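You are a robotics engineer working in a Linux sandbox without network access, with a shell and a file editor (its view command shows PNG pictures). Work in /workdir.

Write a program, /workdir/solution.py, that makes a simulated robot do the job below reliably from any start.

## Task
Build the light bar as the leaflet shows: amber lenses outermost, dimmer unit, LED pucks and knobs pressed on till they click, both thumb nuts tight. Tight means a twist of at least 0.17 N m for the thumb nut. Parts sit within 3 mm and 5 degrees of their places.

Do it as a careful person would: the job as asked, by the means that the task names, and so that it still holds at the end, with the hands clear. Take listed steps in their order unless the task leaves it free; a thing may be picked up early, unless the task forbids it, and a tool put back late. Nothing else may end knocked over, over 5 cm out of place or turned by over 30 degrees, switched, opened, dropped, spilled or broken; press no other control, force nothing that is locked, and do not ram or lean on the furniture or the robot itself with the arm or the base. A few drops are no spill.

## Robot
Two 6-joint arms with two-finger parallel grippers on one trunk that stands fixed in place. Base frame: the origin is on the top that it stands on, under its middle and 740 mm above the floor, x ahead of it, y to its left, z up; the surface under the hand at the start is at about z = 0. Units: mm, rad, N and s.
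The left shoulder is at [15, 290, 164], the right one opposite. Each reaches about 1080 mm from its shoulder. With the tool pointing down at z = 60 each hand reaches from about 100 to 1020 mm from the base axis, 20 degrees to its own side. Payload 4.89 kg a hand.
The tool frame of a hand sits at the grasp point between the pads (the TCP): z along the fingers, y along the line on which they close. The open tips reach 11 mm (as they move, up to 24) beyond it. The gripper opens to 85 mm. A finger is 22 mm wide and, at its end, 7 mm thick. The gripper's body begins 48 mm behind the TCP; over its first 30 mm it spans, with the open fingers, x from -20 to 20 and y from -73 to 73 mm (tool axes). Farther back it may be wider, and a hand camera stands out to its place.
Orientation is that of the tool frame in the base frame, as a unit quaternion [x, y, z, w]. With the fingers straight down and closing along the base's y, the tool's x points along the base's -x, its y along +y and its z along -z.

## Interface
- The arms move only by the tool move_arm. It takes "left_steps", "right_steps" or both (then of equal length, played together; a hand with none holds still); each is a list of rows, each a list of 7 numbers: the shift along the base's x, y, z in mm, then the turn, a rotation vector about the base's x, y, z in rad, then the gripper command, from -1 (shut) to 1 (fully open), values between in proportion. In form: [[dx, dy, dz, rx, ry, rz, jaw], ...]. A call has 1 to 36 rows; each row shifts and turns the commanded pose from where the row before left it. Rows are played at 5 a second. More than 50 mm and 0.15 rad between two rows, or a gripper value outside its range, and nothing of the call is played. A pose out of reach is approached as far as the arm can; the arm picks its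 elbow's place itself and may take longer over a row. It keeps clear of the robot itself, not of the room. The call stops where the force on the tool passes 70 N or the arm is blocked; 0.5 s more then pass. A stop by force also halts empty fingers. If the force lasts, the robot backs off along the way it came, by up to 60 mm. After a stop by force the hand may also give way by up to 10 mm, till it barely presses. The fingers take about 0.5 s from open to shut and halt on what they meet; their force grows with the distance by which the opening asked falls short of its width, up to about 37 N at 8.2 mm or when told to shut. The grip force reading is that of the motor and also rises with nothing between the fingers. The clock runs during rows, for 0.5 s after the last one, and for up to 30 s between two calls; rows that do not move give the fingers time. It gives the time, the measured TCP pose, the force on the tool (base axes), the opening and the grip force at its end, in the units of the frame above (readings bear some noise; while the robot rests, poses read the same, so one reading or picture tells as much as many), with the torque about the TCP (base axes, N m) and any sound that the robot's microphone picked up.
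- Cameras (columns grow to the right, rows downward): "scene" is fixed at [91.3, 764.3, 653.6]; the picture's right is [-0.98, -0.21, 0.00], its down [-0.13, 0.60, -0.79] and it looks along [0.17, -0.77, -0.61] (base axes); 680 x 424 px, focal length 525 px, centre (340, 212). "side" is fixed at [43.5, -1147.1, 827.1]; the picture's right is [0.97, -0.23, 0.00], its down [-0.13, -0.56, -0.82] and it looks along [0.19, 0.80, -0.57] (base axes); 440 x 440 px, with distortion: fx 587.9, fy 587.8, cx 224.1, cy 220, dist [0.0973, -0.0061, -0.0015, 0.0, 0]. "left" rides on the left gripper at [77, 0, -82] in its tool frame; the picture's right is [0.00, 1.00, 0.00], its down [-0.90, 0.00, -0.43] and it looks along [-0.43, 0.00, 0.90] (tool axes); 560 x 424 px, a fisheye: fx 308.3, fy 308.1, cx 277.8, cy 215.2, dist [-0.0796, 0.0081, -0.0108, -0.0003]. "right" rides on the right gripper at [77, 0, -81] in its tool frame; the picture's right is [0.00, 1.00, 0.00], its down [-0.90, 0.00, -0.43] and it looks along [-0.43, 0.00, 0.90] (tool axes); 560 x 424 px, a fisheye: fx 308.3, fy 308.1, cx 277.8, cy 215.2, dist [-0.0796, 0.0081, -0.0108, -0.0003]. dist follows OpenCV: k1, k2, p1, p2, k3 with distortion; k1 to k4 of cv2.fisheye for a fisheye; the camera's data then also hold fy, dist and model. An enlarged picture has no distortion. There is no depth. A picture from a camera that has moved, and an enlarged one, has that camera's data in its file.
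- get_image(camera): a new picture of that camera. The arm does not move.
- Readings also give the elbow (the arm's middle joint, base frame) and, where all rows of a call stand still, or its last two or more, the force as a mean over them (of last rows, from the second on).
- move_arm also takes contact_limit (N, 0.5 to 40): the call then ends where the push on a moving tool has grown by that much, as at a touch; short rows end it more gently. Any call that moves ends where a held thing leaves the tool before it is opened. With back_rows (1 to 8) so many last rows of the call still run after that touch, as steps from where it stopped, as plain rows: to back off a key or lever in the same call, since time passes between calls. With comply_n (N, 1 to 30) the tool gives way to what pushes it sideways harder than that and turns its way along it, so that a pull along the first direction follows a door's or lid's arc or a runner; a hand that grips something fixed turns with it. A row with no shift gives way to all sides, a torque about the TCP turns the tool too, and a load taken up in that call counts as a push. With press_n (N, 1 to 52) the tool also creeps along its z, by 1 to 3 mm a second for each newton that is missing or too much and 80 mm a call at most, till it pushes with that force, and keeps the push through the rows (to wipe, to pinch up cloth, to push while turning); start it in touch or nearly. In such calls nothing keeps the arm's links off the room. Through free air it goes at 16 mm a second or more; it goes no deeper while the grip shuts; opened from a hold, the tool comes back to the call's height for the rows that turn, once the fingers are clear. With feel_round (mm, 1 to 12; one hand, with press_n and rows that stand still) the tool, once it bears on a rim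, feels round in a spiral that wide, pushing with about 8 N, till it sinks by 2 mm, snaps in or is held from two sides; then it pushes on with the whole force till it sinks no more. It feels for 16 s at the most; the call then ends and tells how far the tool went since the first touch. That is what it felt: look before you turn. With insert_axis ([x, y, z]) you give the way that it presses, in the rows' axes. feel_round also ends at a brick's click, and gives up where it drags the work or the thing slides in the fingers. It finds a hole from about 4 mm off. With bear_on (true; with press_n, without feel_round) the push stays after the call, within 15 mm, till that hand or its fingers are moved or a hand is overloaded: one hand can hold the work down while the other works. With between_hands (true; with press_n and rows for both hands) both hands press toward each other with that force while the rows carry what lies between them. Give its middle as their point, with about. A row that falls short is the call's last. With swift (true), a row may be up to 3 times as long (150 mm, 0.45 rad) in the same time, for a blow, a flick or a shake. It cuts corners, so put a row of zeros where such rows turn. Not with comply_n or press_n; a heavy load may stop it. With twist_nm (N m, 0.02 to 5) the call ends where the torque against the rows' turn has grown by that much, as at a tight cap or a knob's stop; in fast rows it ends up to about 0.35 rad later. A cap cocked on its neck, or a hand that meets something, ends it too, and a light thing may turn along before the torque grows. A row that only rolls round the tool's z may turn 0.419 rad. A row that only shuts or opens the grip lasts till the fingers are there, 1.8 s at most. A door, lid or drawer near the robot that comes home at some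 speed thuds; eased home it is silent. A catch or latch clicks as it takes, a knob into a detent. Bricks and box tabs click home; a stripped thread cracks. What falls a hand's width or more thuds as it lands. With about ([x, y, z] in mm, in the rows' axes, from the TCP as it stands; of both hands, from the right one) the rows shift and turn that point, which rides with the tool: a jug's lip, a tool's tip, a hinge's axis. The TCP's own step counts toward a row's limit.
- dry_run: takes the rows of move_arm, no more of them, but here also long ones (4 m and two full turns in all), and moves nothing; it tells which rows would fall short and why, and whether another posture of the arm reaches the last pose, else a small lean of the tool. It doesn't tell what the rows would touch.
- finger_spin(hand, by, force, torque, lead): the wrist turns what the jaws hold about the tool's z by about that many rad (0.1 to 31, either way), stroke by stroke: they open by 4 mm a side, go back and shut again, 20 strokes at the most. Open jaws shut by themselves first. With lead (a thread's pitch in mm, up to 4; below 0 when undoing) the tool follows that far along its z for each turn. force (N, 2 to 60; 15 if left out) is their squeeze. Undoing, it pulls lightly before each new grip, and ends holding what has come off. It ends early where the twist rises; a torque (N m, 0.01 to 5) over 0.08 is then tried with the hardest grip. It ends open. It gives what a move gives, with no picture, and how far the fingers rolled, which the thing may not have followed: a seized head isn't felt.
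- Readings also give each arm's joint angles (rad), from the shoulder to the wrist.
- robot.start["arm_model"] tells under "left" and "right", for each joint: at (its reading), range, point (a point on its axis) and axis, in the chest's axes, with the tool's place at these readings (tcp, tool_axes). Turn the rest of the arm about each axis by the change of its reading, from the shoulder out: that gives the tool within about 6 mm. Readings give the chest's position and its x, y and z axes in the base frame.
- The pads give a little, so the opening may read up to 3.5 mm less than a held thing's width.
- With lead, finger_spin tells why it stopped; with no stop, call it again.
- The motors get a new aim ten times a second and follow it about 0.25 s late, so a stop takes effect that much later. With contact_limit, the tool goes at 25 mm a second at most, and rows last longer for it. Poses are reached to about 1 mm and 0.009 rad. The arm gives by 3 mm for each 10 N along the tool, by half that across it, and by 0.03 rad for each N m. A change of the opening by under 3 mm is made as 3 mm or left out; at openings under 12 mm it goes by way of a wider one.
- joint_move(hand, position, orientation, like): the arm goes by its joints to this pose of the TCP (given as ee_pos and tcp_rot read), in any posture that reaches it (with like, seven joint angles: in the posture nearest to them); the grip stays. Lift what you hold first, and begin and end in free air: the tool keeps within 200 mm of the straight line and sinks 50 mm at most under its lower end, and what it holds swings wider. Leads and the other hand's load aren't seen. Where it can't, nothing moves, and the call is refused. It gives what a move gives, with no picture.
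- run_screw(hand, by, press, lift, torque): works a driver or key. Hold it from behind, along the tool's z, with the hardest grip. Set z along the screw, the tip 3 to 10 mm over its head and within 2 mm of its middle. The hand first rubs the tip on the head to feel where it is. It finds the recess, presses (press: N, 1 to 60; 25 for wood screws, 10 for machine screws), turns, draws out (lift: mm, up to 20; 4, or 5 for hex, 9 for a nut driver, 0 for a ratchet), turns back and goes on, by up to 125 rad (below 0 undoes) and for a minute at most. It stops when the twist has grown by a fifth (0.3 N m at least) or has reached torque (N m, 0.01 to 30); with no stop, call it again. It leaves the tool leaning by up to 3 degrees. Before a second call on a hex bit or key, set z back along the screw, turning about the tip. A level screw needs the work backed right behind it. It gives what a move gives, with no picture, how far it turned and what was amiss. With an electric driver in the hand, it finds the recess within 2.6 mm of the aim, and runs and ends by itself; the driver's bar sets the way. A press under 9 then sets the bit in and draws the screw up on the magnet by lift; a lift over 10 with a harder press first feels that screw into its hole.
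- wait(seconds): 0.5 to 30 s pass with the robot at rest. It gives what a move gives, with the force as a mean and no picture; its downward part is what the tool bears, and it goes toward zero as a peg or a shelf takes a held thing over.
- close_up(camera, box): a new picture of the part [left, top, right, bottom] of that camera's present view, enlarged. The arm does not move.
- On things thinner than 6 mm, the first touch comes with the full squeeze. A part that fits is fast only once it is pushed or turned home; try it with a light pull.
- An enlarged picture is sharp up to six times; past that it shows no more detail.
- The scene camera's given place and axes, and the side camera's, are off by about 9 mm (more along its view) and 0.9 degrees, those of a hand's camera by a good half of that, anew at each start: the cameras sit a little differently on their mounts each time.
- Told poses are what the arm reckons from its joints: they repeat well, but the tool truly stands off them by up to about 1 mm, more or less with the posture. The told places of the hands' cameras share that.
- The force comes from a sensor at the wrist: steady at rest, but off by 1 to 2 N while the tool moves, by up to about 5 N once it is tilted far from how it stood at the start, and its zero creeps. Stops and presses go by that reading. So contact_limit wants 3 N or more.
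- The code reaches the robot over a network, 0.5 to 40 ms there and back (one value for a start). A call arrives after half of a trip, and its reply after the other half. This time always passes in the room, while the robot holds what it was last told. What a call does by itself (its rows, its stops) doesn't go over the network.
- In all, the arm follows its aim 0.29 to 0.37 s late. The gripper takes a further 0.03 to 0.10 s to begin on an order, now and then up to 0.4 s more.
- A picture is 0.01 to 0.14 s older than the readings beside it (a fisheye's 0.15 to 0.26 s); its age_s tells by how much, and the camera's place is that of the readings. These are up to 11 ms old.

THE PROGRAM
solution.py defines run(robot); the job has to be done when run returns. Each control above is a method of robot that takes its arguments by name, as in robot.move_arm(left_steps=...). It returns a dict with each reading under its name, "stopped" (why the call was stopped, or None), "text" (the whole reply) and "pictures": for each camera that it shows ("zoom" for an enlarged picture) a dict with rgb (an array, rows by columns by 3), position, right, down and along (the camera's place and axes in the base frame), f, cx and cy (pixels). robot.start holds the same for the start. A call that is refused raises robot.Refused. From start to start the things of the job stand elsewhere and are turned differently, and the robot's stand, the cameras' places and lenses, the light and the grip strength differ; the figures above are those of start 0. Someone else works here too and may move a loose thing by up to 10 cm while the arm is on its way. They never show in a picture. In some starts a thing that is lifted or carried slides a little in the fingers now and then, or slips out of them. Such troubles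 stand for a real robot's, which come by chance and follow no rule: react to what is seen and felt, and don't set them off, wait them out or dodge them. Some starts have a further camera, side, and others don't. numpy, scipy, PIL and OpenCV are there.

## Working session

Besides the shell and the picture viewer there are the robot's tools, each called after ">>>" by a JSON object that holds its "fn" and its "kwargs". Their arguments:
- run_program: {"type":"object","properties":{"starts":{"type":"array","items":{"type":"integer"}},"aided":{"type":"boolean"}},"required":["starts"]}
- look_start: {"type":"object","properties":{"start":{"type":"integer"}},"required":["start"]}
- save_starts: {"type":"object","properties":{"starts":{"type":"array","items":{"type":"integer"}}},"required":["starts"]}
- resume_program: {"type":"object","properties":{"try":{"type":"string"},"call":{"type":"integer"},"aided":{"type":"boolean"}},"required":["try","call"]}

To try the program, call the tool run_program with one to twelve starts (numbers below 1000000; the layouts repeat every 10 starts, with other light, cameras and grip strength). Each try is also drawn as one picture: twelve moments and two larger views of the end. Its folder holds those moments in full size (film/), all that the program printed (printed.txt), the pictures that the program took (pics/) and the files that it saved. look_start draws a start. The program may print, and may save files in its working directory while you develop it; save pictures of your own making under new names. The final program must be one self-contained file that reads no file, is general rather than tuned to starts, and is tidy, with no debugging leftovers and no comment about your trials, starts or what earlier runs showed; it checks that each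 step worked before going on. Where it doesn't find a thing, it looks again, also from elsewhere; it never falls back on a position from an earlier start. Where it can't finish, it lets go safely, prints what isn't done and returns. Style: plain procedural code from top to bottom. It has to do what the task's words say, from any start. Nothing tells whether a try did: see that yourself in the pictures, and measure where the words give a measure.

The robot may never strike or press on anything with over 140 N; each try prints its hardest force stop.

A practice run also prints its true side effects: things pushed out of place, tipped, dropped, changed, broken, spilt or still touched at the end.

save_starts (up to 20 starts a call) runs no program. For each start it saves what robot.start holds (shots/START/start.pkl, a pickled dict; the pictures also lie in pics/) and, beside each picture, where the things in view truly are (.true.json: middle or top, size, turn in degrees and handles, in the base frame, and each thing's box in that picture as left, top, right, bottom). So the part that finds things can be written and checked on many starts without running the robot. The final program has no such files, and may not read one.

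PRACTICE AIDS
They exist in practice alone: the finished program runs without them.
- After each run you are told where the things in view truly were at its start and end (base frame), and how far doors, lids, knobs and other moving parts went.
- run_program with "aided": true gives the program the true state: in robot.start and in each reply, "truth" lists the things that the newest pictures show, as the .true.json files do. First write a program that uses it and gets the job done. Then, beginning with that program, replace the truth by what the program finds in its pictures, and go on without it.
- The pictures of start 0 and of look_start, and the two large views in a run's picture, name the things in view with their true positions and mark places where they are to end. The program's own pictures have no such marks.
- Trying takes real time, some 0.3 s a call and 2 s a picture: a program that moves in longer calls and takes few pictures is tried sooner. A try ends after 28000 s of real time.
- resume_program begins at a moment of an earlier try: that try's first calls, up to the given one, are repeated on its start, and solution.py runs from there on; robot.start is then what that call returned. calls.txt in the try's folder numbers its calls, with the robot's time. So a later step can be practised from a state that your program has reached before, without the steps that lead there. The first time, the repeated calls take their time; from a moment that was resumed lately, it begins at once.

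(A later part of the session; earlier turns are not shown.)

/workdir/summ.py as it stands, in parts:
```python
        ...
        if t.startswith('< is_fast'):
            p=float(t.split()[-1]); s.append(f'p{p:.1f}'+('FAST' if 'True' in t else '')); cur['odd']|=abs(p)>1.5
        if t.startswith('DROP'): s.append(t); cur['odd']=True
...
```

>>> {"fn": "run_program", "kwargs": {"starts": [54,55,56,57,58,59,60,61,62,63,68]}}

```text
start 54: the program ran to its end; ended at 1483 s after 761 calls; force stops 0; side effects: none; picture: runs/022_start54/film.png
truly, at the start (base frame, mm): heat sink middle [229.0, 11.0, 40.0], turned -89.0 degrees; reflector cup middle [278.0, 410.0, 21.0], turned -90.0 degrees; amber lens middle [223.0, -301.0, 13.0], turned -64.0 degrees; reflector cup middle [350.0, 412.0, 21.0], turned -90.0 degrees; opal lens middle [321.0, -335.0, 13.0], turned -64.0 degrees; reflector cup middle [347.0, 340.0, 21.0], turned -90.0 degrees; opal lens middle [253.0, -366.0, 13.0], turned -64.0 degrees; reflector cup middle [350.0, 267.0, 21.0], turned -90.0 degrees; amber lens middle [288.0, -266.0, 13.0], turned -64.0 degrees; light bar cover middle [356.0, 5.0, 23.0], turned -86.0 degrees; spacer sleeve middle [287.0, -434.0, 25.0], turned -64.0 degrees; spacer sleeve middle [341.0, -408.0, 25.0], turned -64.0 degrees; dimmer unit middle [202.0, 407.0, 32.0], turned -87.0 degrees; led puck middle [199.0, 329.0, 10.0], turned -90.0 degrees; led puck middle [203.0, 265.0, 10.0], turned -90.0 degrees; led puck middle [271.0, 262.0, 10.0], turned -90.0 degrees
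truly, at the end (base frame, mm): heat sink middle [227.0, 10.0, 40.0], turned -90.0 degrees; reflector cup middle [228.0, -45.0, 41.0], turned -165.0 degrees; amber lens middle [228.0, 114.0, 61.0], turned -18.0 degrees; reflector cup middle [227.0, -93.0, 41.0], turned -165.0 degrees; opal lens middle [228.0, -45.0, 61.0], turned -19.0 degrees; reflector cup middle [228.0, 67.0, 41.0], turned -135.0 degrees; opal lens middle [228.0, 66.0, 61.0], turned -4.0 degrees; reflector cup middle [228.0, 114.0, 41.0], turned -120.0 degrees; amber lens middle [228.0, -93.0, 61.0], turned -34.0 degrees; light bar cover middle [227.0, 11.0, 47.0], turned -90.0 degrees; spacer sleeve middle [228.0, 151.0, 45.0], turned 12.0 degrees; spacer sleeve middle [227.0, -131.0, 45.0], turned 12.0 degrees; dimmer unit middle [227.0, 10.0, 52.0], turned -90.0 degrees; led puck middle [227.0, 114.0, 30.0], turned -121.0 degrees; led puck middle [227.0, -46.0, 30.0], turned -135.0 degrees; led puck middle [227.0, -94.0, 30.0], turned -135.0 degrees
The light bar is built.
END calls 761 dry 249 views 95 real 2237 bar 25

start 55: the program ran to its end; ended at 1524 s after 753 calls; force stops 0; side effects: none; picture: runs/022_start55/film.png
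truly, at the start (base frame, mm): heat sink middle [272.0, 18.0, 40.0], turned -90.0 degrees; reflector cup middle [345.0, 435.0, 21.0], turned -100.0 degrees; amber lens middle [195.0, -278.0, 13.0], turned -87.0 degrees; reflector cup middle [416.0, 424.0, 21.0], turned -100.0 degrees; opal lens middle [271.0, -348.0, 13.0], turned -87.0 degrees; reflector cup middle [401.0, 354.0, 21.0], turned -100.0 degrees; opal lens middle [197.0, -350.0, 13.0], turned -87.0 degrees; reflector cup middle [391.0, 281.0, 21.0], turned -100.0 degrees; amber lens middle [268.0, -272.0, 13.0], turned -87.0 degrees; light bar cover middle [412.0, 6.0, 23.0], turned -113.0 degrees; spacer sleeve middle [201.0, -426.0, 25.0], turned -87.0 degrees; spacer sleeve middle [261.0, -423.0, 25.0], turned -87.0 degrees; dimmer unit middle [269.0, 444.0, 32.0], turned -97.0 degrees; led puck middle [253.0, 368.0, 10.0], turned -100.0 degrees; led puck middle [246.0, 304.0, 10.0], turned -100.0 degrees; led puck middle [313.0, 290.0, 10.0], turned -100.0 degrees
truly, at the end (base frame, mm): heat sink middle [267.0, 17.0, 40.0], turned -91.0 degrees; reflector cup middle [265.0, -87.0, 41.0], turned -161.0 degrees; amber lens middle [271.0, 120.0, 61.0], turned -73.0 degrees; reflector cup middle [267.0, -39.0, 41.0], turned -162.0 degrees; opal lens middle [267.0, -39.0, 61.0], turned -43.0 degrees; reflector cup middle [270.0, 121.0, 41.0], turned -146.0 degrees; opal lens middle [270.0, 72.0, 61.0], turned -57.0 degrees; reflector cup middle [269.0, 72.0, 41.0], turned -147.0 degrees; amber lens middle [266.0, -87.0, 61.0], turned -57.0 degrees; light bar cover middle [267.0, 16.0, 47.0], turned -91.0 degrees; spacer sleeve middle [270.0, 157.0, 45.0], turned -14.0 degrees; spacer sleeve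 middle [265.0, -124.0, 45.0], turned -14.0 degrees; dimmer unit middle [267.0, 17.0, 52.0], turned -91.0 degrees; led puck middle [269.0, 121.0, 30.0], turned -146.0 degrees; led puck middle [266.0, -39.0, 30.0], turned -132.0 degrees; led puck middle [265.0, -87.0, 30.0], turned -131.0 degrees
The light bar is built.
END calls 753 dry 246 views 95 real 2259 bar 25

start 56: the program ran to its end; ended at 1477 s after 691 calls; force stops 0; side effects: none; picture: runs/022_start56/film.png
truly, at the start (base frame, mm): heat sink middle [235.0, -92.0, 40.0], turned -88.0 degrees; reflector cup middle [240.0, 300.0, 21.0], turned -89.0 degrees; amber lens middle [254.0, -344.0, 13.0], turned -84.0 degrees; reflector cup middle [312.0, 303.0, 21.0], turned -89.0 degrees; opal lens middle [333.0, -411.0, 13.0], turned -84.0 degrees; reflector cup middle [311.0, 231.0, 21.0], turned -89.0 degrees; opal lens middle [259.0, -416.0, 13.0], turned -84.0 degrees; reflector cup middle [315.0, 158.0, 21.0], turned -89.0 degrees; amber lens middle [327.0, -335.0, 13.0], turned -84.0 degrees; light bar cover middle [392.0, -77.0, 23.0], turned -81.0 degrees; spacer sleeve middle [266.0, -492.0, 25.0], turned -84.0 degrees; spacer sleeve middle [326.0, -486.0, 25.0], turned -84.0 degrees; dimmer unit middle [164.0, 296.0, 32.0], turned -86.0 degrees; led puck middle [163.0, 218.0, 10.0], turned -89.0 degrees; led puck middle [168.0, 154.0, 10.0], turned -89.0 degrees; led puck middle [236.0, 152.0, 10.0], turned -89.0 degrees
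truly, at the end (base frame, mm): heat sink middle [234.0, -93.0, 40.0], turned -88.0 degrees; reflector cup middle [230.0, 11.0, 41.0], turned -132.0 degrees; amber lens middle [236.0, -197.0, 61.0], turned -53.0 degrees; reflector cup middle [232.0, -37.0, 41.0], turned -133.0 degrees; opal lens middle [235.0, -149.0, 61.0], turned -23.0 degrees; reflector cup middle [237.0, -197.0, 41.0], turned -132.0 degrees; opal lens middle [231.0, -37.0, 61.0], turned -23.0 degrees; reflector cup middle [235.0, -149.0, 41.0], turned -117.0 degrees; amber lens middle [230.0, 11.0, 61.0], turned -38.0 degrees; light bar cover middle [234.0, -93.0, 47.0], turned -88.0 degrees; spacer sleeve middle [238.0, -234.0, 45.0], turned 8.0 degrees; spacer sleeve middle [229.0, 49.0, 45.0], turned 8.0 degrees; dimmer unit middle [234.0, -93.0, 52.0], turned -88.0 degrees; led puck middle [236.0, -148.0, 30.0], turned -87.0 degrees; led puck middle [230.0, 11.0, 30.0], turned -87.0 degrees; led puck middle [232.0, -37.0, 30.0], turned -102.0 degrees
The light bar is built.
END calls 691 dry 177 views 97 real 2198 bar 25

start 57: the program ran to its end; ended at 1961 s after 957 calls; force stops 0; side effects: none; picture: runs/022_start57/film.png
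truly, at the start (base frame, mm): heat sink middle [255.0, 12.0, 40.0], turned -89.0 degrees; reflector cup middle [277.0, 445.0, 21.0], turned -66.0 degrees; amber lens middle [259.0, -229.0, 13.0], turned -101.0 degrees; reflector cup middle [341.0, 477.0, 21.0], turned -66.0 degrees; opal lens middle [315.0, -316.0, 13.0], turned -101.0 degrees; reflector cup middle [369.0, 410.0, 21.0], turned -66.0 degrees; opal lens middle [243.0, -300.0, 13.0], turned -101.0 degrees; reflector cup middle [402.0, 345.0, 21.0], turned -66.0 degrees; amber lens middle [331.0, -242.0, 13.0], turned -101.0 degrees; light bar cover middle [429.0, 10.0, 23.0], turned 100.0 degrees; spacer sleeve middle [228.0, -374.0, 25.0], turned -101.0 degrees; spacer sleeve middle [286.0, -386.0, 25.0], turned -101.0 degrees; dimmer unit middle [209.0, 411.0, 32.0], turned -63.0 degrees; led puck middle [239.0, 339.0, 10.0], turned -66.0 degrees; led puck middle [269.0, 282.0, 10.0], turned -66.0 degrees; led puck middle [332.0, 308.0, 10.0], turned -66.0 degrees
truly, at the end (base frame, mm): heat sink middle [253.0, 12.0, 40.0], turned -89.0 degrees; reflector cup middle [255.0, -92.0, 41.0], turned -136.0 degrees; amber lens middle [251.0, 116.0, 61.0], turned -76.0 degrees; reflector cup middle [251.0, 68.0, 41.0], turned -140.0 degrees; opal lens middle [254.0, -44.0, 61.0], turned -55.0 degrees; reflector cup middle [254.0, -44.0, 41.0], turned -139.0 degrees; opal lens middle [251.0, 68.0, 61.0], turned -70.0 degrees; reflector cup middle [251.0, 115.0, 41.0], turned -118.0 degrees; amber lens middle [255.0, -92.0, 61.0], turned -65.0 degrees; light bar cover middle [252.0, 11.0, 47.0], turned 91.0 degrees; spacer sleeve middle [250.0, 153.0, 45.0], turned -18.0 degrees; spacer sleeve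 middle [256.0, -129.0, 45.0], turned -40.0 degrees; dimmer unit middle [253.0, 12.0, 52.0], turned -89.0 degrees; led puck middle [251.0, 116.0, 30.0], turned -94.0 degrees; led puck middle [255.0, -92.0, 30.0], turned -109.0 degrees; led puck middle [254.0, -44.0, 30.0], turned -124.0 degrees
The light bar is built.
END calls 957 dry 329 views 125 real 2674 bar 25

start 58: the program ran to its end; ended at 1585 s after 694 calls; force stops 0; side effects: none; picture: runs/022_start58/film.png
truly, at the start (base frame, mm): heat sink middle [181.0, -70.0, 40.0], turned 117.0 degrees; reflector cup middle [330.0, 360.0, 21.0], turned -102.0 degrees; amber lens middle [253.0, -302.0, 13.0], turned -92.0 degrees; reflector cup middle [401.0, 347.0, 21.0], turned -102.0 degrees; opal lens middle [323.0, -378.0, 13.0], turned -92.0 degrees; reflector cup middle [384.0, 277.0, 21.0], turned -102.0 degrees; opal lens middle [249.0, -374.0, 13.0], turned -92.0 degrees; reflector cup middle [371.0, 205.0, 21.0], turned -102.0 degrees; amber lens middle [326.0, -302.0, 13.0], turned -92.0 degrees; light bar cover middle [392.0, -32.0, 23.0], turned -93.0 degrees; spacer sleeve middle [246.0, -450.0, 25.0], turned -92.0 degrees; spacer sleeve middle [306.0, -452.0, 25.0], turned -92.0 degrees; dimmer unit middle [255.0, 372.0, 32.0], turned -99.0 degrees; led puck middle [236.0, 296.0, 10.0], turned -102.0 degrees; led puck middle [227.0, 233.0, 10.0], turned -102.0 degrees; led puck middle [293.0, 217.0, 10.0], turned -102.0 degrees
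truly, at the end (base frame, mm): heat sink middle [199.0, -57.0, 40.0], turned 97.0 degrees; reflector cup middle [211.0, -160.0, 41.0], turned -156.0 degrees; amber lens middle [210.0, -160.0, 61.0], turned -71.0 degrees; reflector cup middle [206.0, -112.0, 41.0], turned -157.0 degrees; opal lens middle [194.0, -1.0, 61.0], turned -41.0 degrees; reflector cup middle [194.0, -1.0, 41.0], turned -141.0 degrees; opal lens middle [206.0, -112.0, 61.0], turned -41.0 degrees; reflector cup middle [188.0, 47.0, 41.0], turned -141.0 degrees; amber lens middle [188.0, 47.0, 61.0], turned -56.0 degrees; light bar cover middle [199.0, -57.0, 47.0], turned -83.0 degrees; spacer sleeve middle [215.0, -196.0, 45.0], turned 4.0 degrees; spacer sleeve middle [183.0, 83.0, 45.0], turned 5.0 degrees; dimmer unit middle [199.0, -57.0, 52.0], turned 96.0 degrees; led puck middle [187.0, 47.0, 30.0], turned -140.0 degrees; led puck middle [211.0, -160.0, 30.0], turned -125.0 degrees; led puck middle [193.0, -1.0, 30.0], turned -125.0 degrees
The light bar is built.
END calls 694 dry 157 views 101 real 2328 bar 25

start 59: the program ran to its end; ended at 1539 s after 876 calls; force stops 0; side effects: none; picture: runs/022_start59/film.png
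truly, at the start (base frame, mm): heat sink middle [227.0, 21.0, 40.0], turned -95.0 degrees; reflector cup middle [280.0, 434.0, 21.0], turned -87.0 degrees; amber lens middle [236.0, -255.0, 13.0], turned -105.0 degrees; reflector cup middle [352.0, 440.0, 21.0], turned -87.0 degrees; opal lens middle [287.0, -345.0, 13.0], turned -105.0 degrees; reflector cup middle [354.0, 368.0, 21.0], turned -87.0 degrees; opal lens middle [216.0, -324.0, 13.0], turned -105.0 degrees; reflector cup middle [361.0, 295.0, 21.0], turned -87.0 degrees; amber lens middle [307.0, -272.0, 13.0], turned -105.0 degrees; light bar cover middle [364.0, 49.0, 23.0], turned -100.0 degrees; spacer sleeve middle [197.0, -398.0, 25.0], turned -105.0 degrees; spacer sleeve middle [255.0, -413.0, 25.0], turned -105.0 degrees; dimmer unit middle [205.0, 425.0, 32.0], turned -84.0 degrees; led puck middle [207.0, 347.0, 10.0], turned -87.0 degrees; led puck middle [215.0, 284.0, 10.0], turned -87.0 degrees; led puck middle [283.0, 285.0, 10.0], turned -87.0 degrees
truly, at the end (base frame, mm): heat sink middle [225.0, 19.0, 40.0], turned -95.0 degrees; reflector cup middle [217.0, -84.0, 41.0], turned -154.0 degrees; amber lens middle [235.0, 124.0, 61.0], turned -80.0 degrees; reflector cup middle [235.0, 124.0, 41.0], turned -152.0 degrees; opal lens middle [231.0, 75.0, 61.0], turned -49.0 degrees; reflector cup middle [230.0, 75.0, 41.0], turned -137.0 degrees; opal lens middle [221.0, -36.0, 61.0], turned -65.0 degrees; reflector cup middle [221.0, -36.0, 41.0], turned -137.0 degrees; amber lens middle [217.0, -84.0, 61.0], turned -65.0 degrees; light bar cover middle [225.0, 20.0, 47.0], turned -95.0 degrees; spacer sleeve middle [238.0, 160.0, 45.0], turned -49.0 degrees; spacer sleeve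 middle [213.0, -121.0, 45.0], turned -32.0 degrees; dimmer unit middle [225.0, 19.0, 52.0], turned -95.0 degrees; led puck middle [234.0, 123.0, 30.0], turned -173.0 degrees; led puck middle [220.0, -36.0, 30.0], turned -107.0 degrees; led puck middle [216.0, -84.0, 30.0], turned -122.0 degrees
The light bar is built.
END calls 876 dry 343 views 100 real 2281 bar 25

start 60: the program ran to its end; ended at 2388 s after 1316 calls; force stops 0; side effects: none; picture: runs/022_start60/film.png
truly, at the start (base frame, mm): heat sink middle [225.0, -32.0, 40.0], turned -97.0 degrees; reflector cup middle [286.0, 355.0, 21.0], turned -85.0 degrees; amber lens middle [226.0, -285.0, 13.0], turned -97.0 degrees; reflector cup middle [358.0, 363.0, 21.0], turned -85.0 degrees; opal lens middle [287.0, -368.0, 13.0], turned -97.0 degrees; reflector cup middle [362.0, 291.0, 21.0], turned -85.0 degrees; opal lens middle [214.0, -357.0, 13.0], turned -97.0 degrees; reflector cup middle [371.0, 219.0, 21.0], turned -85.0 degrees; amber lens middle [298.0, -293.0, 13.0], turned -97.0 degrees; light bar cover middle [354.0, -39.0, 23.0], turned -77.0 degrees; spacer sleeve middle [205.0, -432.0, 25.0], turned -97.0 degrees; spacer sleeve middle [264.0, -440.0, 25.0], turned -97.0 degrees; dimmer unit middle [211.0, 345.0, 32.0], turned -82.0 degrees; led puck middle [215.0, 267.0, 10.0], turned -85.0 degrees; led puck middle [224.0, 204.0, 10.0], turned -85.0 degrees; led puck middle [292.0, 207.0, 10.0], turned -85.0 degrees
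truly, at the end (base frame, mm): heat sink middle [223.0, -33.0, 40.0], turned -98.0 degrees; reflector cup middle [209.0, -136.0, 41.0], turned -138.0 degrees; amber lens middle [209.0, -136.0, 61.0], turned -75.0 degrees; reflector cup middle [215.0, -88.0, 41.0], turned -138.0 degrees; opal lens middle [231.0, 23.0, 61.0], turned -45.0 degrees; reflector cup middle [237.0, 70.0, 41.0], turned -138.0 degrees; opal lens middle [215.0, -88.0, 61.0], turned -45.0 degrees; reflector cup middle [231.0, 22.0, 41.0], turned -124.0 degrees; amber lens middle [237.0, 71.0, 61.0], turned -60.0 degrees; light bar cover middle [223.0, -32.0, 47.0], turned -98.0 degrees; spacer sleeve middle [241.0, 107.0, 45.0], turned -30.0 degrees; spacer sleeve middle [204.0, -172.0, 45.0], turned -31.0 degrees; dimmer unit middle [223.0, -33.0, 52.0], turned -98.0 degrees; led puck middle [230.0, 23.0, 30.0], turned -133.0 degrees; led puck middle [237.0, 70.0, 30.0], turned -108.0 degrees; led puck middle [209.0, -136.0, 30.0], turned -94.0 degrees
The light bar is built.
END calls 1316 dry 565 views 157 real 3337 bar 25

start 61: the program ran to its end; ended at 1683 s after 890 calls; force stops 0; side effects: none; picture: runs/022_start61/film.png
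truly, at the start (base frame, mm): heat sink middle [197.0, 114.0, 40.0], turned -96.0 degrees; reflector cup middle [360.0, 510.0, 21.0], turned -89.0 degrees; amber lens middle [184.0, -138.0, 13.0], turned -101.0 degrees; reflector cup middle [432.0, 513.0, 21.0], turned -89.0 degrees; opal lens middle [241.0, -224.0, 13.0], turned -101.0 degrees; reflector cup middle [431.0, 441.0, 21.0], turned -89.0 degrees; opal lens middle [168.0, -208.0, 13.0], turned -101.0 degrees; reflector cup middle [435.0, 368.0, 21.0], turned -89.0 degrees; amber lens middle [256.0, -150.0, 13.0], turned -101.0 degrees; light bar cover middle [382.0, 133.0, 23.0], turned -95.0 degrees; spacer sleeve middle [154.0, -283.0, 25.0], turned -101.0 degrees; spacer sleeve middle [213.0, -294.0, 25.0], turned -101.0 degrees; dimmer unit middle [284.0, 504.0, 32.0], turned -86.0 degrees; led puck middle [283.0, 426.0, 10.0], turned -89.0 degrees; led puck middle [288.0, 362.0, 10.0], turned -89.0 degrees; led puck middle [356.0, 362.0, 10.0], turned -89.0 degrees
truly, at the end (base frame, mm): heat sink middle [195.0, 115.0, 40.0], turned -93.0 degrees; reflector cup middle [192.0, 59.0, 41.0], turned -167.0 degrees; amber lens middle [189.0, 11.0, 61.0], turned -89.0 degrees; reflector cup middle [190.0, 11.0, 41.0], turned -167.0 degrees; opal lens middle [192.0, 59.0, 61.0], turned -74.0 degrees; reflector cup middle [200.0, 218.0, 41.0], turned -137.0 degrees; opal lens middle [198.0, 170.0, 61.0], turned -89.0 degrees; reflector cup middle [198.0, 170.0, 41.0], turned -153.0 degrees; amber lens middle [200.0, 218.0, 61.0], turned 136.0 degrees; light bar cover middle [195.0, 115.0, 47.0], turned -93.0 degrees; dimmer unit middle [195.0, 115.0, 52.0], turned -93.0 degrees; led puck middle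 [192.0, 59.0, 30.0], turned -152.0 degrees; led puck middle [189.0, 11.0, 30.0], turned -137.0 degrees; led puck middle [197.0, 171.0, 30.0], turned -151.0 degrees; led puck middle [200.0, 219.0, 30.0], turned -137.0 degrees; thumb nut middle [202.0, 255.0, 76.0], turned 98.0 degrees
The light bar is built.
END calls 890 dry 375 views 95 real 2456 bar 25

start 62: the program ran to its end; ended at 1494 s after 784 calls; force stops 0; side effects: none; picture: runs/022_start62/film.png
truly, at the start (base frame, mm): heat sink middle [187.0, -82.0, 40.0], turned 88.0 degrees; reflector cup middle [261.0, 344.0, 21.0], turned -82.0 degrees; amber lens middle [291.0, -327.0, 13.0], turned -109.0 degrees; reflector cup middle [332.0, 357.0, 21.0], turned -82.0 degrees; opal lens middle [336.0, -421.0, 13.0], turned -109.0 degrees; reflector cup middle [341.0, 285.0, 21.0], turned -82.0 degrees; opal lens middle [266.0, -395.0, 13.0], turned -109.0 degrees; reflector cup middle [354.0, 214.0, 21.0], turned -82.0 degrees; amber lens middle [361.0, -349.0, 13.0], turned -109.0 degrees; light bar cover middle [356.0, -71.0, 23.0], turned 70.0 degrees; spacer sleeve middle [242.0, -467.0, 25.0], turned -109.0 degrees; spacer sleeve middle [299.0, -486.0, 25.0], turned -109.0 degrees; dimmer unit middle [187.0, 329.0, 32.0], turned -79.0 degrees; led puck middle [196.0, 252.0, 10.0], turned -82.0 degrees; led puck middle [209.0, 189.0, 10.0], turned -82.0 degrees; led puck middle [277.0, 197.0, 10.0], turned -82.0 degrees
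truly, at the end (base frame, mm): heat sink middle [186.0, -83.0, 40.0], turned 88.0 degrees; reflector cup middle [189.0, -27.0, 41.0], turned -144.0 degrees; amber lens middle [183.0, -187.0, 61.0], turned -156.0 degrees; reflector cup middle [191.0, 21.0, 41.0], turned -144.0 degrees; opal lens middle [185.0, -139.0, 61.0], turned -50.0 degrees; reflector cup middle [183.0, -187.0, 41.0], turned -98.0 degrees; opal lens middle [189.0, -27.0, 61.0], turned -36.0 degrees; reflector cup middle [185.0, -138.0, 41.0], turned -129.0 degrees; amber lens middle [191.0, 20.0, 61.0], turned -51.0 degrees; light bar cover middle [187.0, -83.0, 47.0], turned 88.0 degrees; spacer sleeve middle [181.0, -223.0, 45.0], turned -6.0 degrees; spacer sleeve middle [192.0, 58.0, 45.0], turned -22.0 degrees; dimmer unit middle [186.0, -83.0, 52.0], turned -92.0 degrees; led puck middle [188.0, -27.0, 30.0], turned -99.0 degrees; led puck middle [184.0, -139.0, 30.0], turned -100.0 degrees; led puck middle [190.0, 21.0, 30.0], turned -114.0 degrees
The light bar is built.
END calls 784 dry 275 views 95 real 2261 bar 25

start 63: the program ran to its end; ended at 1545 s after 869 calls; force stops 0; side effects: none; picture: runs/022_start63/film.png
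truly, at the start (base frame, mm): heat sink middle [251.0, -71.0, 40.0], turned -96.0 degrees; reflector cup middle [266.0, 348.0, 21.0], turned -93.0 degrees; amber lens middle [219.0, -342.0, 13.0], turned -97.0 degrees; reflector cup middle [338.0, 347.0, 21.0], turned -93.0 degrees; opal lens middle [281.0, -424.0, 13.0], turned -97.0 degrees; reflector cup middle [332.0, 275.0, 21.0], turned -93.0 degrees; opal lens middle [208.0, -413.0, 13.0], turned -97.0 degrees; reflector cup middle [332.0, 202.0, 21.0], turned -93.0 degrees; amber lens middle [291.0, -349.0, 13.0], turned -97.0 degrees; light bar cover middle [387.0, -102.0, 23.0], turned -96.0 degrees; spacer sleeve middle [199.0, -489.0, 25.0], turned -97.0 degrees; spacer sleeve middle [258.0, -496.0, 25.0], turned -97.0 degrees; dimmer unit middle [190.0, 348.0, 32.0], turned -90.0 degrees; led puck middle [184.0, 270.0, 10.0], turned -93.0 degrees; led puck middle [185.0, 206.0, 10.0], turned -93.0 degrees; led puck middle [253.0, 201.0, 10.0], turned -93.0 degrees
truly, at the end (base frame, mm): heat sink middle [245.0, -72.0, 40.0], turned -96.0 degrees; reflector cup middle [239.0, -127.0, 41.0], turned -144.0 degrees; amber lens middle [256.0, 31.0, 61.0], turned -60.0 degrees; reflector cup middle [255.0, 31.0, 41.0], turned -143.0 degrees; opal lens middle [251.0, -17.0, 61.0], turned -28.0 degrees; reflector cup middle [235.0, -175.0, 41.0], turned -129.0 degrees; opal lens middle [240.0, -127.0, 61.0], turned -43.0 degrees; reflector cup middle [251.0, -17.0, 41.0], turned -121.0 degrees; amber lens middle [235.0, -175.0, 61.0], turned -57.0 degrees; light bar cover middle [245.0, -72.0, 47.0], turned -96.0 degrees; spacer sleeve middle [260.0, 68.0, 45.0], turned 2.0 degrees; spacer sleeve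 middle [231.0, -212.0, 45.0], turned -14.0 degrees; dimmer unit middle [245.0, -72.0, 52.0], turned -96.0 degrees; led puck middle [256.0, 31.0, 30.0], turned -114.0 degrees; led puck middle [234.0, -175.0, 30.0], turned -99.0 degrees; led puck middle [239.0, -128.0, 30.0], turned -129.0 degrees
The light bar is built.
END calls 869 dry 334 views 99 real 2326 bar 25

start 68: the program ran to its end; ended at 1468 s after 683 calls; force stops 0; side effects: none; picture: runs/022_start68/film.png
truly, at the start (base frame, mm): heat sink middle [181.0, -70.0, 40.0], turned 117.0 degrees; reflector cup middle [330.0, 360.0, 21.0], turned -102.0 degrees; amber lens middle [253.0, -302.0, 13.0], turned -92.0 degrees; reflector cup middle [401.0, 347.0, 21.0], turned -102.0 degrees; opal lens middle [323.0, -378.0, 13.0], turned -92.0 degrees; reflector cup middle [384.0, 277.0, 21.0], turned -102.0 degrees; opal lens middle [249.0, -374.0, 13.0], turned -92.0 degrees; reflector cup middle [371.0, 205.0, 21.0], turned -102.0 degrees; amber lens middle [326.0, -302.0, 13.0], turned -92.0 degrees; light bar cover middle [392.0, -32.0, 23.0], turned -93.0 degrees; spacer sleeve middle [246.0, -450.0, 25.0], turned -92.0 degrees; spacer sleeve middle [306.0, -452.0, 25.0], turned -92.0 degrees; dimmer unit middle [255.0, 372.0, 32.0], turned -99.0 degrees; led puck middle [236.0, 296.0, 10.0], turned -102.0 degrees; led puck middle [227.0, 233.0, 10.0], turned -102.0 degrees; led puck middle [293.0, 217.0, 10.0], turned -102.0 degrees
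truly, at the end (base frame, mm): heat sink middle [200.0, -56.0, 40.0], turned 96.0 degrees; reflector cup middle [211.0, -159.0, 41.0], turned -156.0 degrees; amber lens middle [212.0, -160.0, 61.0], turned -56.0 degrees; reflector cup middle [195.0, -1.0, 41.0], turned -157.0 degrees; opal lens middle [207.0, -112.0, 61.0], turned -42.0 degrees; reflector cup middle [190.0, 48.0, 41.0], turned -141.0 degrees; opal lens middle [195.0, 0.0, 61.0], turned -41.0 degrees; reflector cup middle [206.0, -111.0, 41.0], turned -140.0 degrees; amber lens middle [191.0, 47.0, 61.0], turned -56.0 degrees; light bar cover middle [201.0, -56.0, 47.0], turned -84.0 degrees; spacer sleeve middle [215.0, -197.0, 45.0], turned 3.0 degrees; dimmer unit middle [200.0, -56.0, 52.0], turned 96.0 degrees; led puck middle [190.0, 47.0, 30.0], turned -141.0 degrees; led puck middle [206.0, -112.0, 30.0], turned -126.0 degrees; led puck middle [211.0, -160.0, 30.0], turned -126.0 degrees; led puck middle [195.0, -1.0, 30.0], turned -141.0 degrees
The light bar is built.
END calls 683 dry 167 views 96 real 2183 bar 25
```

```bash
cd /workdir; mkdir -p old/v5 && cp p?_*.py old/v5/; sed -i "s/cur\['odd'\]|=abs(p)>1.5/cur['odd']|=abs(p)>2.5/" summ.py; python3 summ.py 22 x | cut -c1-1100; grep -h "feel_round" runs/022_*/log.txt | cut -c1-330 | head -30
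```

```text
== runs/022_start54 ['The light bar is built.', 'END calls 761 dry 249 views 95 real 2237 bar 25']
  knob@-15.0             #729 R0 bar0.92 peg[0.83 -0.1 -0.0] held[v93 0.99 x0.1 z0.1 r0.1] {#749 stopped in row 3 (right hand): it sank and bears again, or is held from two sides; the com} h=7.7 bar0.80 insp[v94 0.86 -0.3 0.2 0.1] ~snap
== runs/022_start55 ['The light bar is built.', 'END calls 753 dry 246 views 95 real 2259 bar 25']
  spacer sleeve@141.0    #509 R30 bar0.66 peg[0.88 0.3 0.1] held[v69 0.84 x-0.8 z-0.1 r-0.0] h=-0.0 bar0.77 insp[v70 0.96 -0.0 0.1 -0.2]
  knob@15.0              #697 R0 bar0.84 peg[0.88 0.3 0.1] held[v89 0.95 x-0.9 z0.4 r0.0] ~snap {#717 stopped in row 3 (right hand): it sank and bears again, or is held from two sides; the com} h=7.5 bar0.83 insp[v90 0.89 -0.6 0.2 1.3]
  knob@-15.0             #721 R0 bar0.84 peg[0.83 0.5 -0.1] held[v93 0.95 x-0.2 z0.6 r0.2] {#741 stopped in row 3 (right hand): it sank and bears again, or is held from two sides; the com} h=7.7 bar0.87 insp[v94 0.90 -0.1 0.0 -0.3] ~snap
== runs/022_start56 ['The light bar is built.', 'END calls 691 dry 177 views 97 real 2198 bar 25']
  knob@15.0              #629 R0 bar0.69 peg[0.81 0.6 0.2] held[v91 0.94 x-0.2 z-0.1 r0.1] {#649 stopped in row 3 (right hand): it sank and bears again, or is held from two sides; the com} h=7.3 bar0.78 insp[v92 0.91 -0.5 0.2 0.7] ~snap
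== runs/022_start57 ['The light bar is built.', 'END calls 957 dry 329 views 125 real 2674 bar 25']
  amber lens@104.0       #411 R0 {#421 stopped in row 7 (right hand): the held thing left the tool; the commanded pose is now the} h=-6.8 LOWERFAIL bar0.63 insp[v53 0.77 2.6 1.2 1.6]BAD bar0.75 insp[v55 0.54 -1.0 -0.4 -7.3]BAD SURVEY SEEK False R0 bar0.78 ref[0.96 -0.1 -0.1] held[v76 0.84 x-0.1 z-0.0 r-0.4] h=0.8 bar0.71 insp[v77 0.94 0.5 -0.4 -0.7]
  amber lens@-104.0      #536 R0 seen(t63) PICKFAIL R0 seen(t64) p0.6 h=-5.6 LOWERFAIL held[v80 0.89 x-0.6 z1.7 r0.2]! SETDOWN[274, -224, 4, -134, 0] R0 bar0.84 ref[0.95 -0.0 0.1] held[v83 0.81 x-0.1 z0.3 r-0.1] h=0.2 bar0.80 insp[v84 0.93 0.3 -0.1 -0.6]
  cover@0.0              #804 L0 bar0.70 held[v103 0.85 x-0.1 z0.9 r0.1] h=1.6 bar0.66 insp[v104 0.89 -0.6 0.4 0.1]
  thumb nut@141.0        #828 SURVEY R0 bar0.80 peg[0.52 -0.5 -1.2] held[v111 1.00 x-0.1 z0.1 r-0.4] h=6.0 r18.9 r15.7 r3.2 r0.0 bar0.66 insp[v112 0.93 0.6 -0.2 -0.3]
  knob@-15.0             #925 R0 bar0.79 peg[0.79 0.7 -0.4] held[v123 0.94 x-0.4 z0.9 r0.1] {#945 stopped in row 3 (right hand): it sank and bears again, or is held from two sides; the com} h=7.6 bar0.82 insp[v124 0.88 -0.3 -0.1 0.1] ~snap
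== runs/022_start58 ['The light bar is built.', 'END calls 694 dry 157 views 101 real 2328 bar 25']
  reflector cup@56.0     #261 L0 GONE PICKFAIL SURVEY L0 bar0.86 held[v47 0.88 x0.1 z0.1 r0.0] h=-0.5 bar0.83 insp[v48 0.90 -0.1 -0.3 -0.2]
  knob@15.0              #631 R0 bar0.84 peg[0.83 0.2 -0.1] held[v95 0.92 x0.4 z0.7 r0.2] {#651 stopped in row 3 (right hand): it sank and bears again, or is held from two sides; the com} h=7.0 bar0.72 insp[v96 0.88 -0.9 0.2 0.9] ~snap
  knob@-15.0             #662 R0 bar0.81 peg[0.81 0.2 -0.1] held[v99 0.91 x0.3 z-0.1 r0.2] {#682 stopped in row 3 (right hand): it sank and bears again, or is held from two sides; the com} h=7.8 bar0.79 insp[v100 0.88 -0.5 0.2 0.5] ~snap
== runs/022_start59 ['The light bar is built.', 'END calls 876 dry 343 views 100 real 2281 bar 25']
  LED puck@104.0         #130 L22 GONE PICKFAIL SURVEY L15/0,-6 bar0.90 held[v26 0.97 x0.1 z0.4 r-0.1] h=1.4 bar0.90 insp[v27 0.97 -0.3 -0.0 -0.5] ~snap
  reflector cup@-104.0   #448 L7 bar0.94 held[v54 0.87 x-0.6 z0.8 r-2.8]! h=-0.1 bar0.83 insp[v55 0.86 -0.1 -0.1 0.0]
  spacer sleeve@141.0    #626 R30 bar0.61 peg[0.81 0.2 0.1] held[v74 0.88 x-0.1 z-0.5 r1.2] h=-0.0 bar0.74 insp[v75 0.94 0.1 0.2 -0.3]
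  knob@-15.0             #844 R0 bar0.84 peg[0.81 0.1 -0.8] held[v98 0.92 x0.4 z0.4 r0.2] {#864 stopped in row 3 (right hand): it sank and bears again, or is held from two sides; the com} h=7.3 bar0.83 insp[v99 0.89 -0.4 -0.1 0.3] ~snap
== runs/022_start60 ['The light bar is built.', 'END calls 1316 dry 565 views 157 real 3337 bar 25']
  dimmer unit@0.0        #50 L30 {#108 stopped in row 7 (left hand): the held thing left the tool; the commanded pose is now the } h=-5.9 LOWERFAIL bar0.73 insp[v17 0.40 0.2 0.2 -2.8]BAD SURVEY L30 bar0.97 held[v24 0.87 x-0.1 z0.4 r0.1] h=1.1 bar0.97 insp[v25 0.95 0.0 0.1 -0.1] ~snap
  LED puck@56.0          #239 L0 GONE PICKFAIL SURVEY L7 bar0.98 held[v37 0.99 x0.1 z0.4 r-0.0] h=1.2 bar0.88 insp[v38 0.99 0.0 -0.3 -0.2] ~snap
  LED puck@-104.0        #332 L0 bar0.97 held[v45 0.98 x-3.1 z4.3 r0.2]! h=1.1 bar0.91 insp[v46 1.00 -0.3 0.1 -0.3] ~snap
  spacer sleeve@141.0    #620 R30 bar0.67 peg[0.86 0.1 0.1] held[v81 0.83 x-0.3 z-0.4 r-0.1] h=-0.7 bar0.72 insp[v82 0.91 0.5 1.1 -1.9]
  cover@0.0              #729 R0 bar0.78 held[v89 0.90 x1.9 z-0.6 r0.2]! h=0.0 bar0.81 insp[v90 0.89 0.2 0.1 0.1]
  thumb nut@-141.0       #778 R0 {#787 stopped in row 7 (right hand): the held thing left the tool; the commanded pose is now the} h=-6.0 LOWERFAIL bar0.63 insp[v97 0.02 -1.1 0.8 -0.5]BAD SURVEY SEEK True thumb nut[227, -309, 16, -79, 85] R15 seen(t87) p1.0 h=-6.0 LOWERFAIL held[v119 0.89 x-1.5 z2.6 r1.7]! SETDOWN[357, -10, 11, -29, 89] R-30 GONE PICKFAIL bar0.64 insp[v122 0.08 2.9 1.2 2.8]BAD SURVEY SEEK True thumb nut[359, -9, 12, -29, 91] R-30 GONE p0.9 h=-4.4 LOWERFAIL held[v144 0.95 x0.4 z0.6 r1.8] SETDOWN[380, -0, 0, -120, 0] R0 bar0.76 peg[0.64 -0.7 -0.2] held[v147 1.00 x-0.0 z-0.6 r-0.2] h=5.2 r19.0 r17.2 r3.5 r0.0 bar0.90 insp[v148 0.92 -0.2 -0.2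 0.0]
  knob@-15.0             #1285 R0 bar0.84 peg[0.81 -0.4 0.1] held[v155 0.94 x1.4 z-1.8 r0.2]! h=1.3 bar0.82 insp[v156 0.88 0.0 -0.1 -0.2] ~snap
== runs/022_start61 ['The light bar is built.', 'END calls 890 dry 375 views 95 real 2456 bar 25']
  spacer sleeve@-141.0   #666 R15 bar0.71 peg[0.64 0.0 0.2] held[v73 0.84 x2.4 z-3.6 r0.0]! h=-0.2 bar0.75 insp[v74 0.90 0.7 0.7 -2.2]
  thumb nut@-141.0       #801 R0 bar0.58 peg[0.60 -0.5 -0.1] held[v85 0.98 x0.1 z-0.1 r0.2] h=5.4 r18.9 r15.7 r3.3 r0.0 bar0.79 insp[v86 0.89 0.5 -0.3 -0.4]
  knob@-15.0             #859 R0 bar0.77 peg[0.67 -0.1 0.1] held[v93 0.94 x-0.5 z0.3 r0.4] h=1.8 bar0.66 insp[v94 0.84 -0.8 0.2 0.7] ~snap
== runs/022_start62 ['The light bar is built.', 'END calls 784 dry 275 views 95 real 2261 bar 25']
  spacer sleeve@141.0    #585 R0 bar0.66 peg[0.81 0.2 0.1] held[v69 0.84 x0.4 z0.5 r0.1] h=-0.1 bar0.67 insp[v70 0.95 0.5 -0.1 0.5]
== runs/022_start63 ['The light bar is built.', 'END calls 869 dry 334 views 99 real 2326 bar 25']
  dimmer unit@0.0        #50 L37 bar0.88 held[v17 0.62 x-0.5 z-0.4 r-5.8]! h=3.3 bar0.91 insp[v18 0.73 0.1 -0.7 0.5]BAD R0 p1.7 RETRY(h=-6.7) bar1.00 held[v21 0.70 x-0.6 z0.9 r1.3]! h=1.0 bar0.80 insp[v22 0.74 0.2 0.1 0.2] ~snap
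  opal lens@-56.0        #561 R30 bar0.67 ref[0.96 0.4 0.4] held[v69 0.89 x0.1 z-0.5 r0.3] h=-0.5 bar0.71 insp[v70 0.86 2.0 3.0 -5.7]
  spacer sleeve@141.0    #633 R22 bar0.67 peg[0.76 -0.1 0.0] held[v73 0.87 x0.2 z-0.6 r-0.2] h=-0.4 bar0.67 insp[v74 0.96 0.6 0.8 -2.2]
  spacer sleeve@-141.0   #694 R7 bar0.70 peg[0.52 -0.1 0.0] held[v77 0.79 x6.2 z-7.5 r0.1]! h=-1.1 bar0.73 insp[v78 0.96 0.2 0.0 -0.2]
  knob@15.0              #807 R0 bar0.73 peg[0.74 0.0 0.3] held[v93 0.93 x-0.9 z-0.4 r-0.0] {#827 stopped in row 3 (right hand): it sank and bears again, or is held from two sides; the com} h=7.8 bar0.73 insp[v94 0.85 -1.1 0.2 1.4] ~snap
== runs/022_start68 ['The light bar is built.', 'END calls 683 dry 167 views 96 real 2183 bar 25']
  spacer sleeve@141.0    #472 R15 bar0.81 peg[0.67 -0.2 0.1] held[v70 0.72 x2.7 z-3.3 r0.2]! h=-0.0 bar0.82 insp[v71 0.96 0.1 0.3 -0.3]
  spacer sleeve@-141.0   #521 R0 bar0.70 peg[0.64 0.2 -0.3] held[v74 0.91 x-1.1 z0.2 r0.0] h=-1.3 bar0.67 insp[v75 0.90 -0.1 -0.1 0.1]
  thumb nut@141.0        #568 R0 bar0.82 peg[0.60 -0.3 -0.3] held[v82 1.00 x-0.6 z-0.6 r-0.1] h=6.6 r19.0 r18.9 r0.2 bar0.61 insp[v83 0.87 -0.1 0.0 0.5]
  thumb nut@-141.0       #594 R0 bar0.75 peg[0.48 -0.6 1.3] held[v86 1.00 x-0.3 z-0.5 r-0.5] h=5.5 r19.0 r15.7 r3.2 r0.0 bar0.63 insp[v87 0.88 0.2 -0.3 -0.3]
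  knob@15.0              #621 R0 bar0.73 peg[0.74 -0.1 0.3] held[v90 0.93 x-0.5 z-0.1 r-0.1] {#641 stopped in row 3 (right hand): it sank and bears again, or is held from two sides; the com} h=7.8 bar0.69 insp[v91 0.89 -1.4 0.6 2.2] ~snap
    #749 t1462.9 move r 3 {'press_n': 10, 'feel_round': 2, 'insert_axis': [0, 0, -1]} [227.0, -3.6, 99.9] F [0.0, -0.1, 2.0] T [-0.04, 0.02, 0.0] w 18.0 the right tool went since the first touch: [-0.2, -0.1, -5.9]|stopped in row 3 (right hand): it sank and bears again, or is held from two sides; the commanded pose is now the me
    #717 t1459.6 move r 3 {'press_n': 10, 'feel_round': 2, 'insert_axis': [0, 0, -1]} [267.4, 31.3, 98.8] F [0.5, 1.5, 1.0] T [-0.12, 0.05, 0.03] w 18.2 the right tool went since the first touch: [-0.4, -0.4, -7.3]|heard: snap|stopped in row 3 (right hand): it sank and bears again, or is held from two sides; the commanded pose i
    #741 t1503.2 move r 3 {'press_n': 10, 'feel_round': 2, 'insert_axis': [0, 0, -1]} [266.9, 1.5, 99.9] F [-0.2, 1.2, 1.1] T [-0.16, -0.04, 0.01] w 17.5 the right tool went since the first touch: [0.0, -0.4, -6.2]|stopped in row 3 (right hand): it sank and bears again, or is held from two sides; the commanded pose is now the me
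    #649 t1403.8 move r 3 {'press_n': 10, 'feel_round': 2, 'insert_axis': [0, 0, -1]} [233.1, -76.9, 99.0] F [-0.4, 0.6, 2.2] T [-0.09, -0.03, 0.02] w 17.6 the right tool went since the first touch: [0.1, -0.2, -5.8]|stopped in row 3 (right hand): it sank and bears again, or is held from two sides; the commanded pose is now the 
    #945 t1940.0 move r 3 {'press_n': 10, 'feel_round': 2, 'insert_axis': [0, 0, -1]} [253.1, -2.3, 99.6] F [-1.3, -0.1, 1.9] T [0.04, -0.1, 0.01] w 17.6 the right tool went since the first touch: [-0.5, -0.3, -6.2]|stopped in row 3 (right hand): it sank and bears again, or is held from two sides; the commanded pose is now the m
    #651 t1509.9 move r 3 {'press_n': 10, 'feel_round': 2, 'insert_axis': [0, 0, -1]} [197.4, -41.1, 99.2] F [-0.6, -0.1, 2.6] T [0.03, -0.08, 0.0] w 18.1 the right tool went since the first touch: [-0.3, 0.0, -6.0]|stopped in row 3 (right hand): it sank and bears again, or is held from two sides; the commanded pose is now the m
    #682 t1564.5 move r 3 {'press_n': 10, 'feel_round': 2, 'insert_axis': [0, 0, -1]} [200.9, -71.3, 100.1] F [-0.8, -0.2, 2.7] T [0.01, -0.1, -0.01] w 17.6 the right tool went since the first touch: [-0.3, -0.1, -6.0]|stopped in row 3 (right hand): it sank and bears again, or is held from two sides; the commanded pose is now th
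    #864 t1519.6 move r 3 {'press_n': 10, 'feel_round': 2, 'insert_axis': [0, 0, -1]} [224.1, 5.5, 99.8] F [0.4, 0.1, 0.6] T [-0.06, 0.04, 0.0] w 18.1 the right tool went since the first touch: [0.0, -0.1, -5.9]|stopped in row 3 (right hand): it sank and bears again, or is held from two sides; the commanded pose is now the measu
    #827 t1472.7 move r 3 {'press_n': 10, 'feel_round': 2, 'insert_axis': [0, 0, -1]} [246.2, -56.6, 99.5] F [-0.4, -0.9, 1.1] T [0.02, -0.02, -0.02] w 17.7 the right tool went since the first touch: [-0.2, -0.3, -6.3]|stopped in row 3 (right hand): it sank and bears again, or is held from two sides; the commanded pose is now th
    #641 t1397.2 move r 3 {'press_n': 10, 'feel_round': 2, 'insert_axis': [0, 0, -1]} [198.6, -41.4, 99.5] F [-0.3, -0.8, 1.9] T [0.09, -0.04, 0.02] w 17.7 the right tool went since the first touch: [0.1, -0.3, -6.1]|stopped in row 3 (right hand): it sank and bears again, or is held from two sides; the commanded pose is now the 
```

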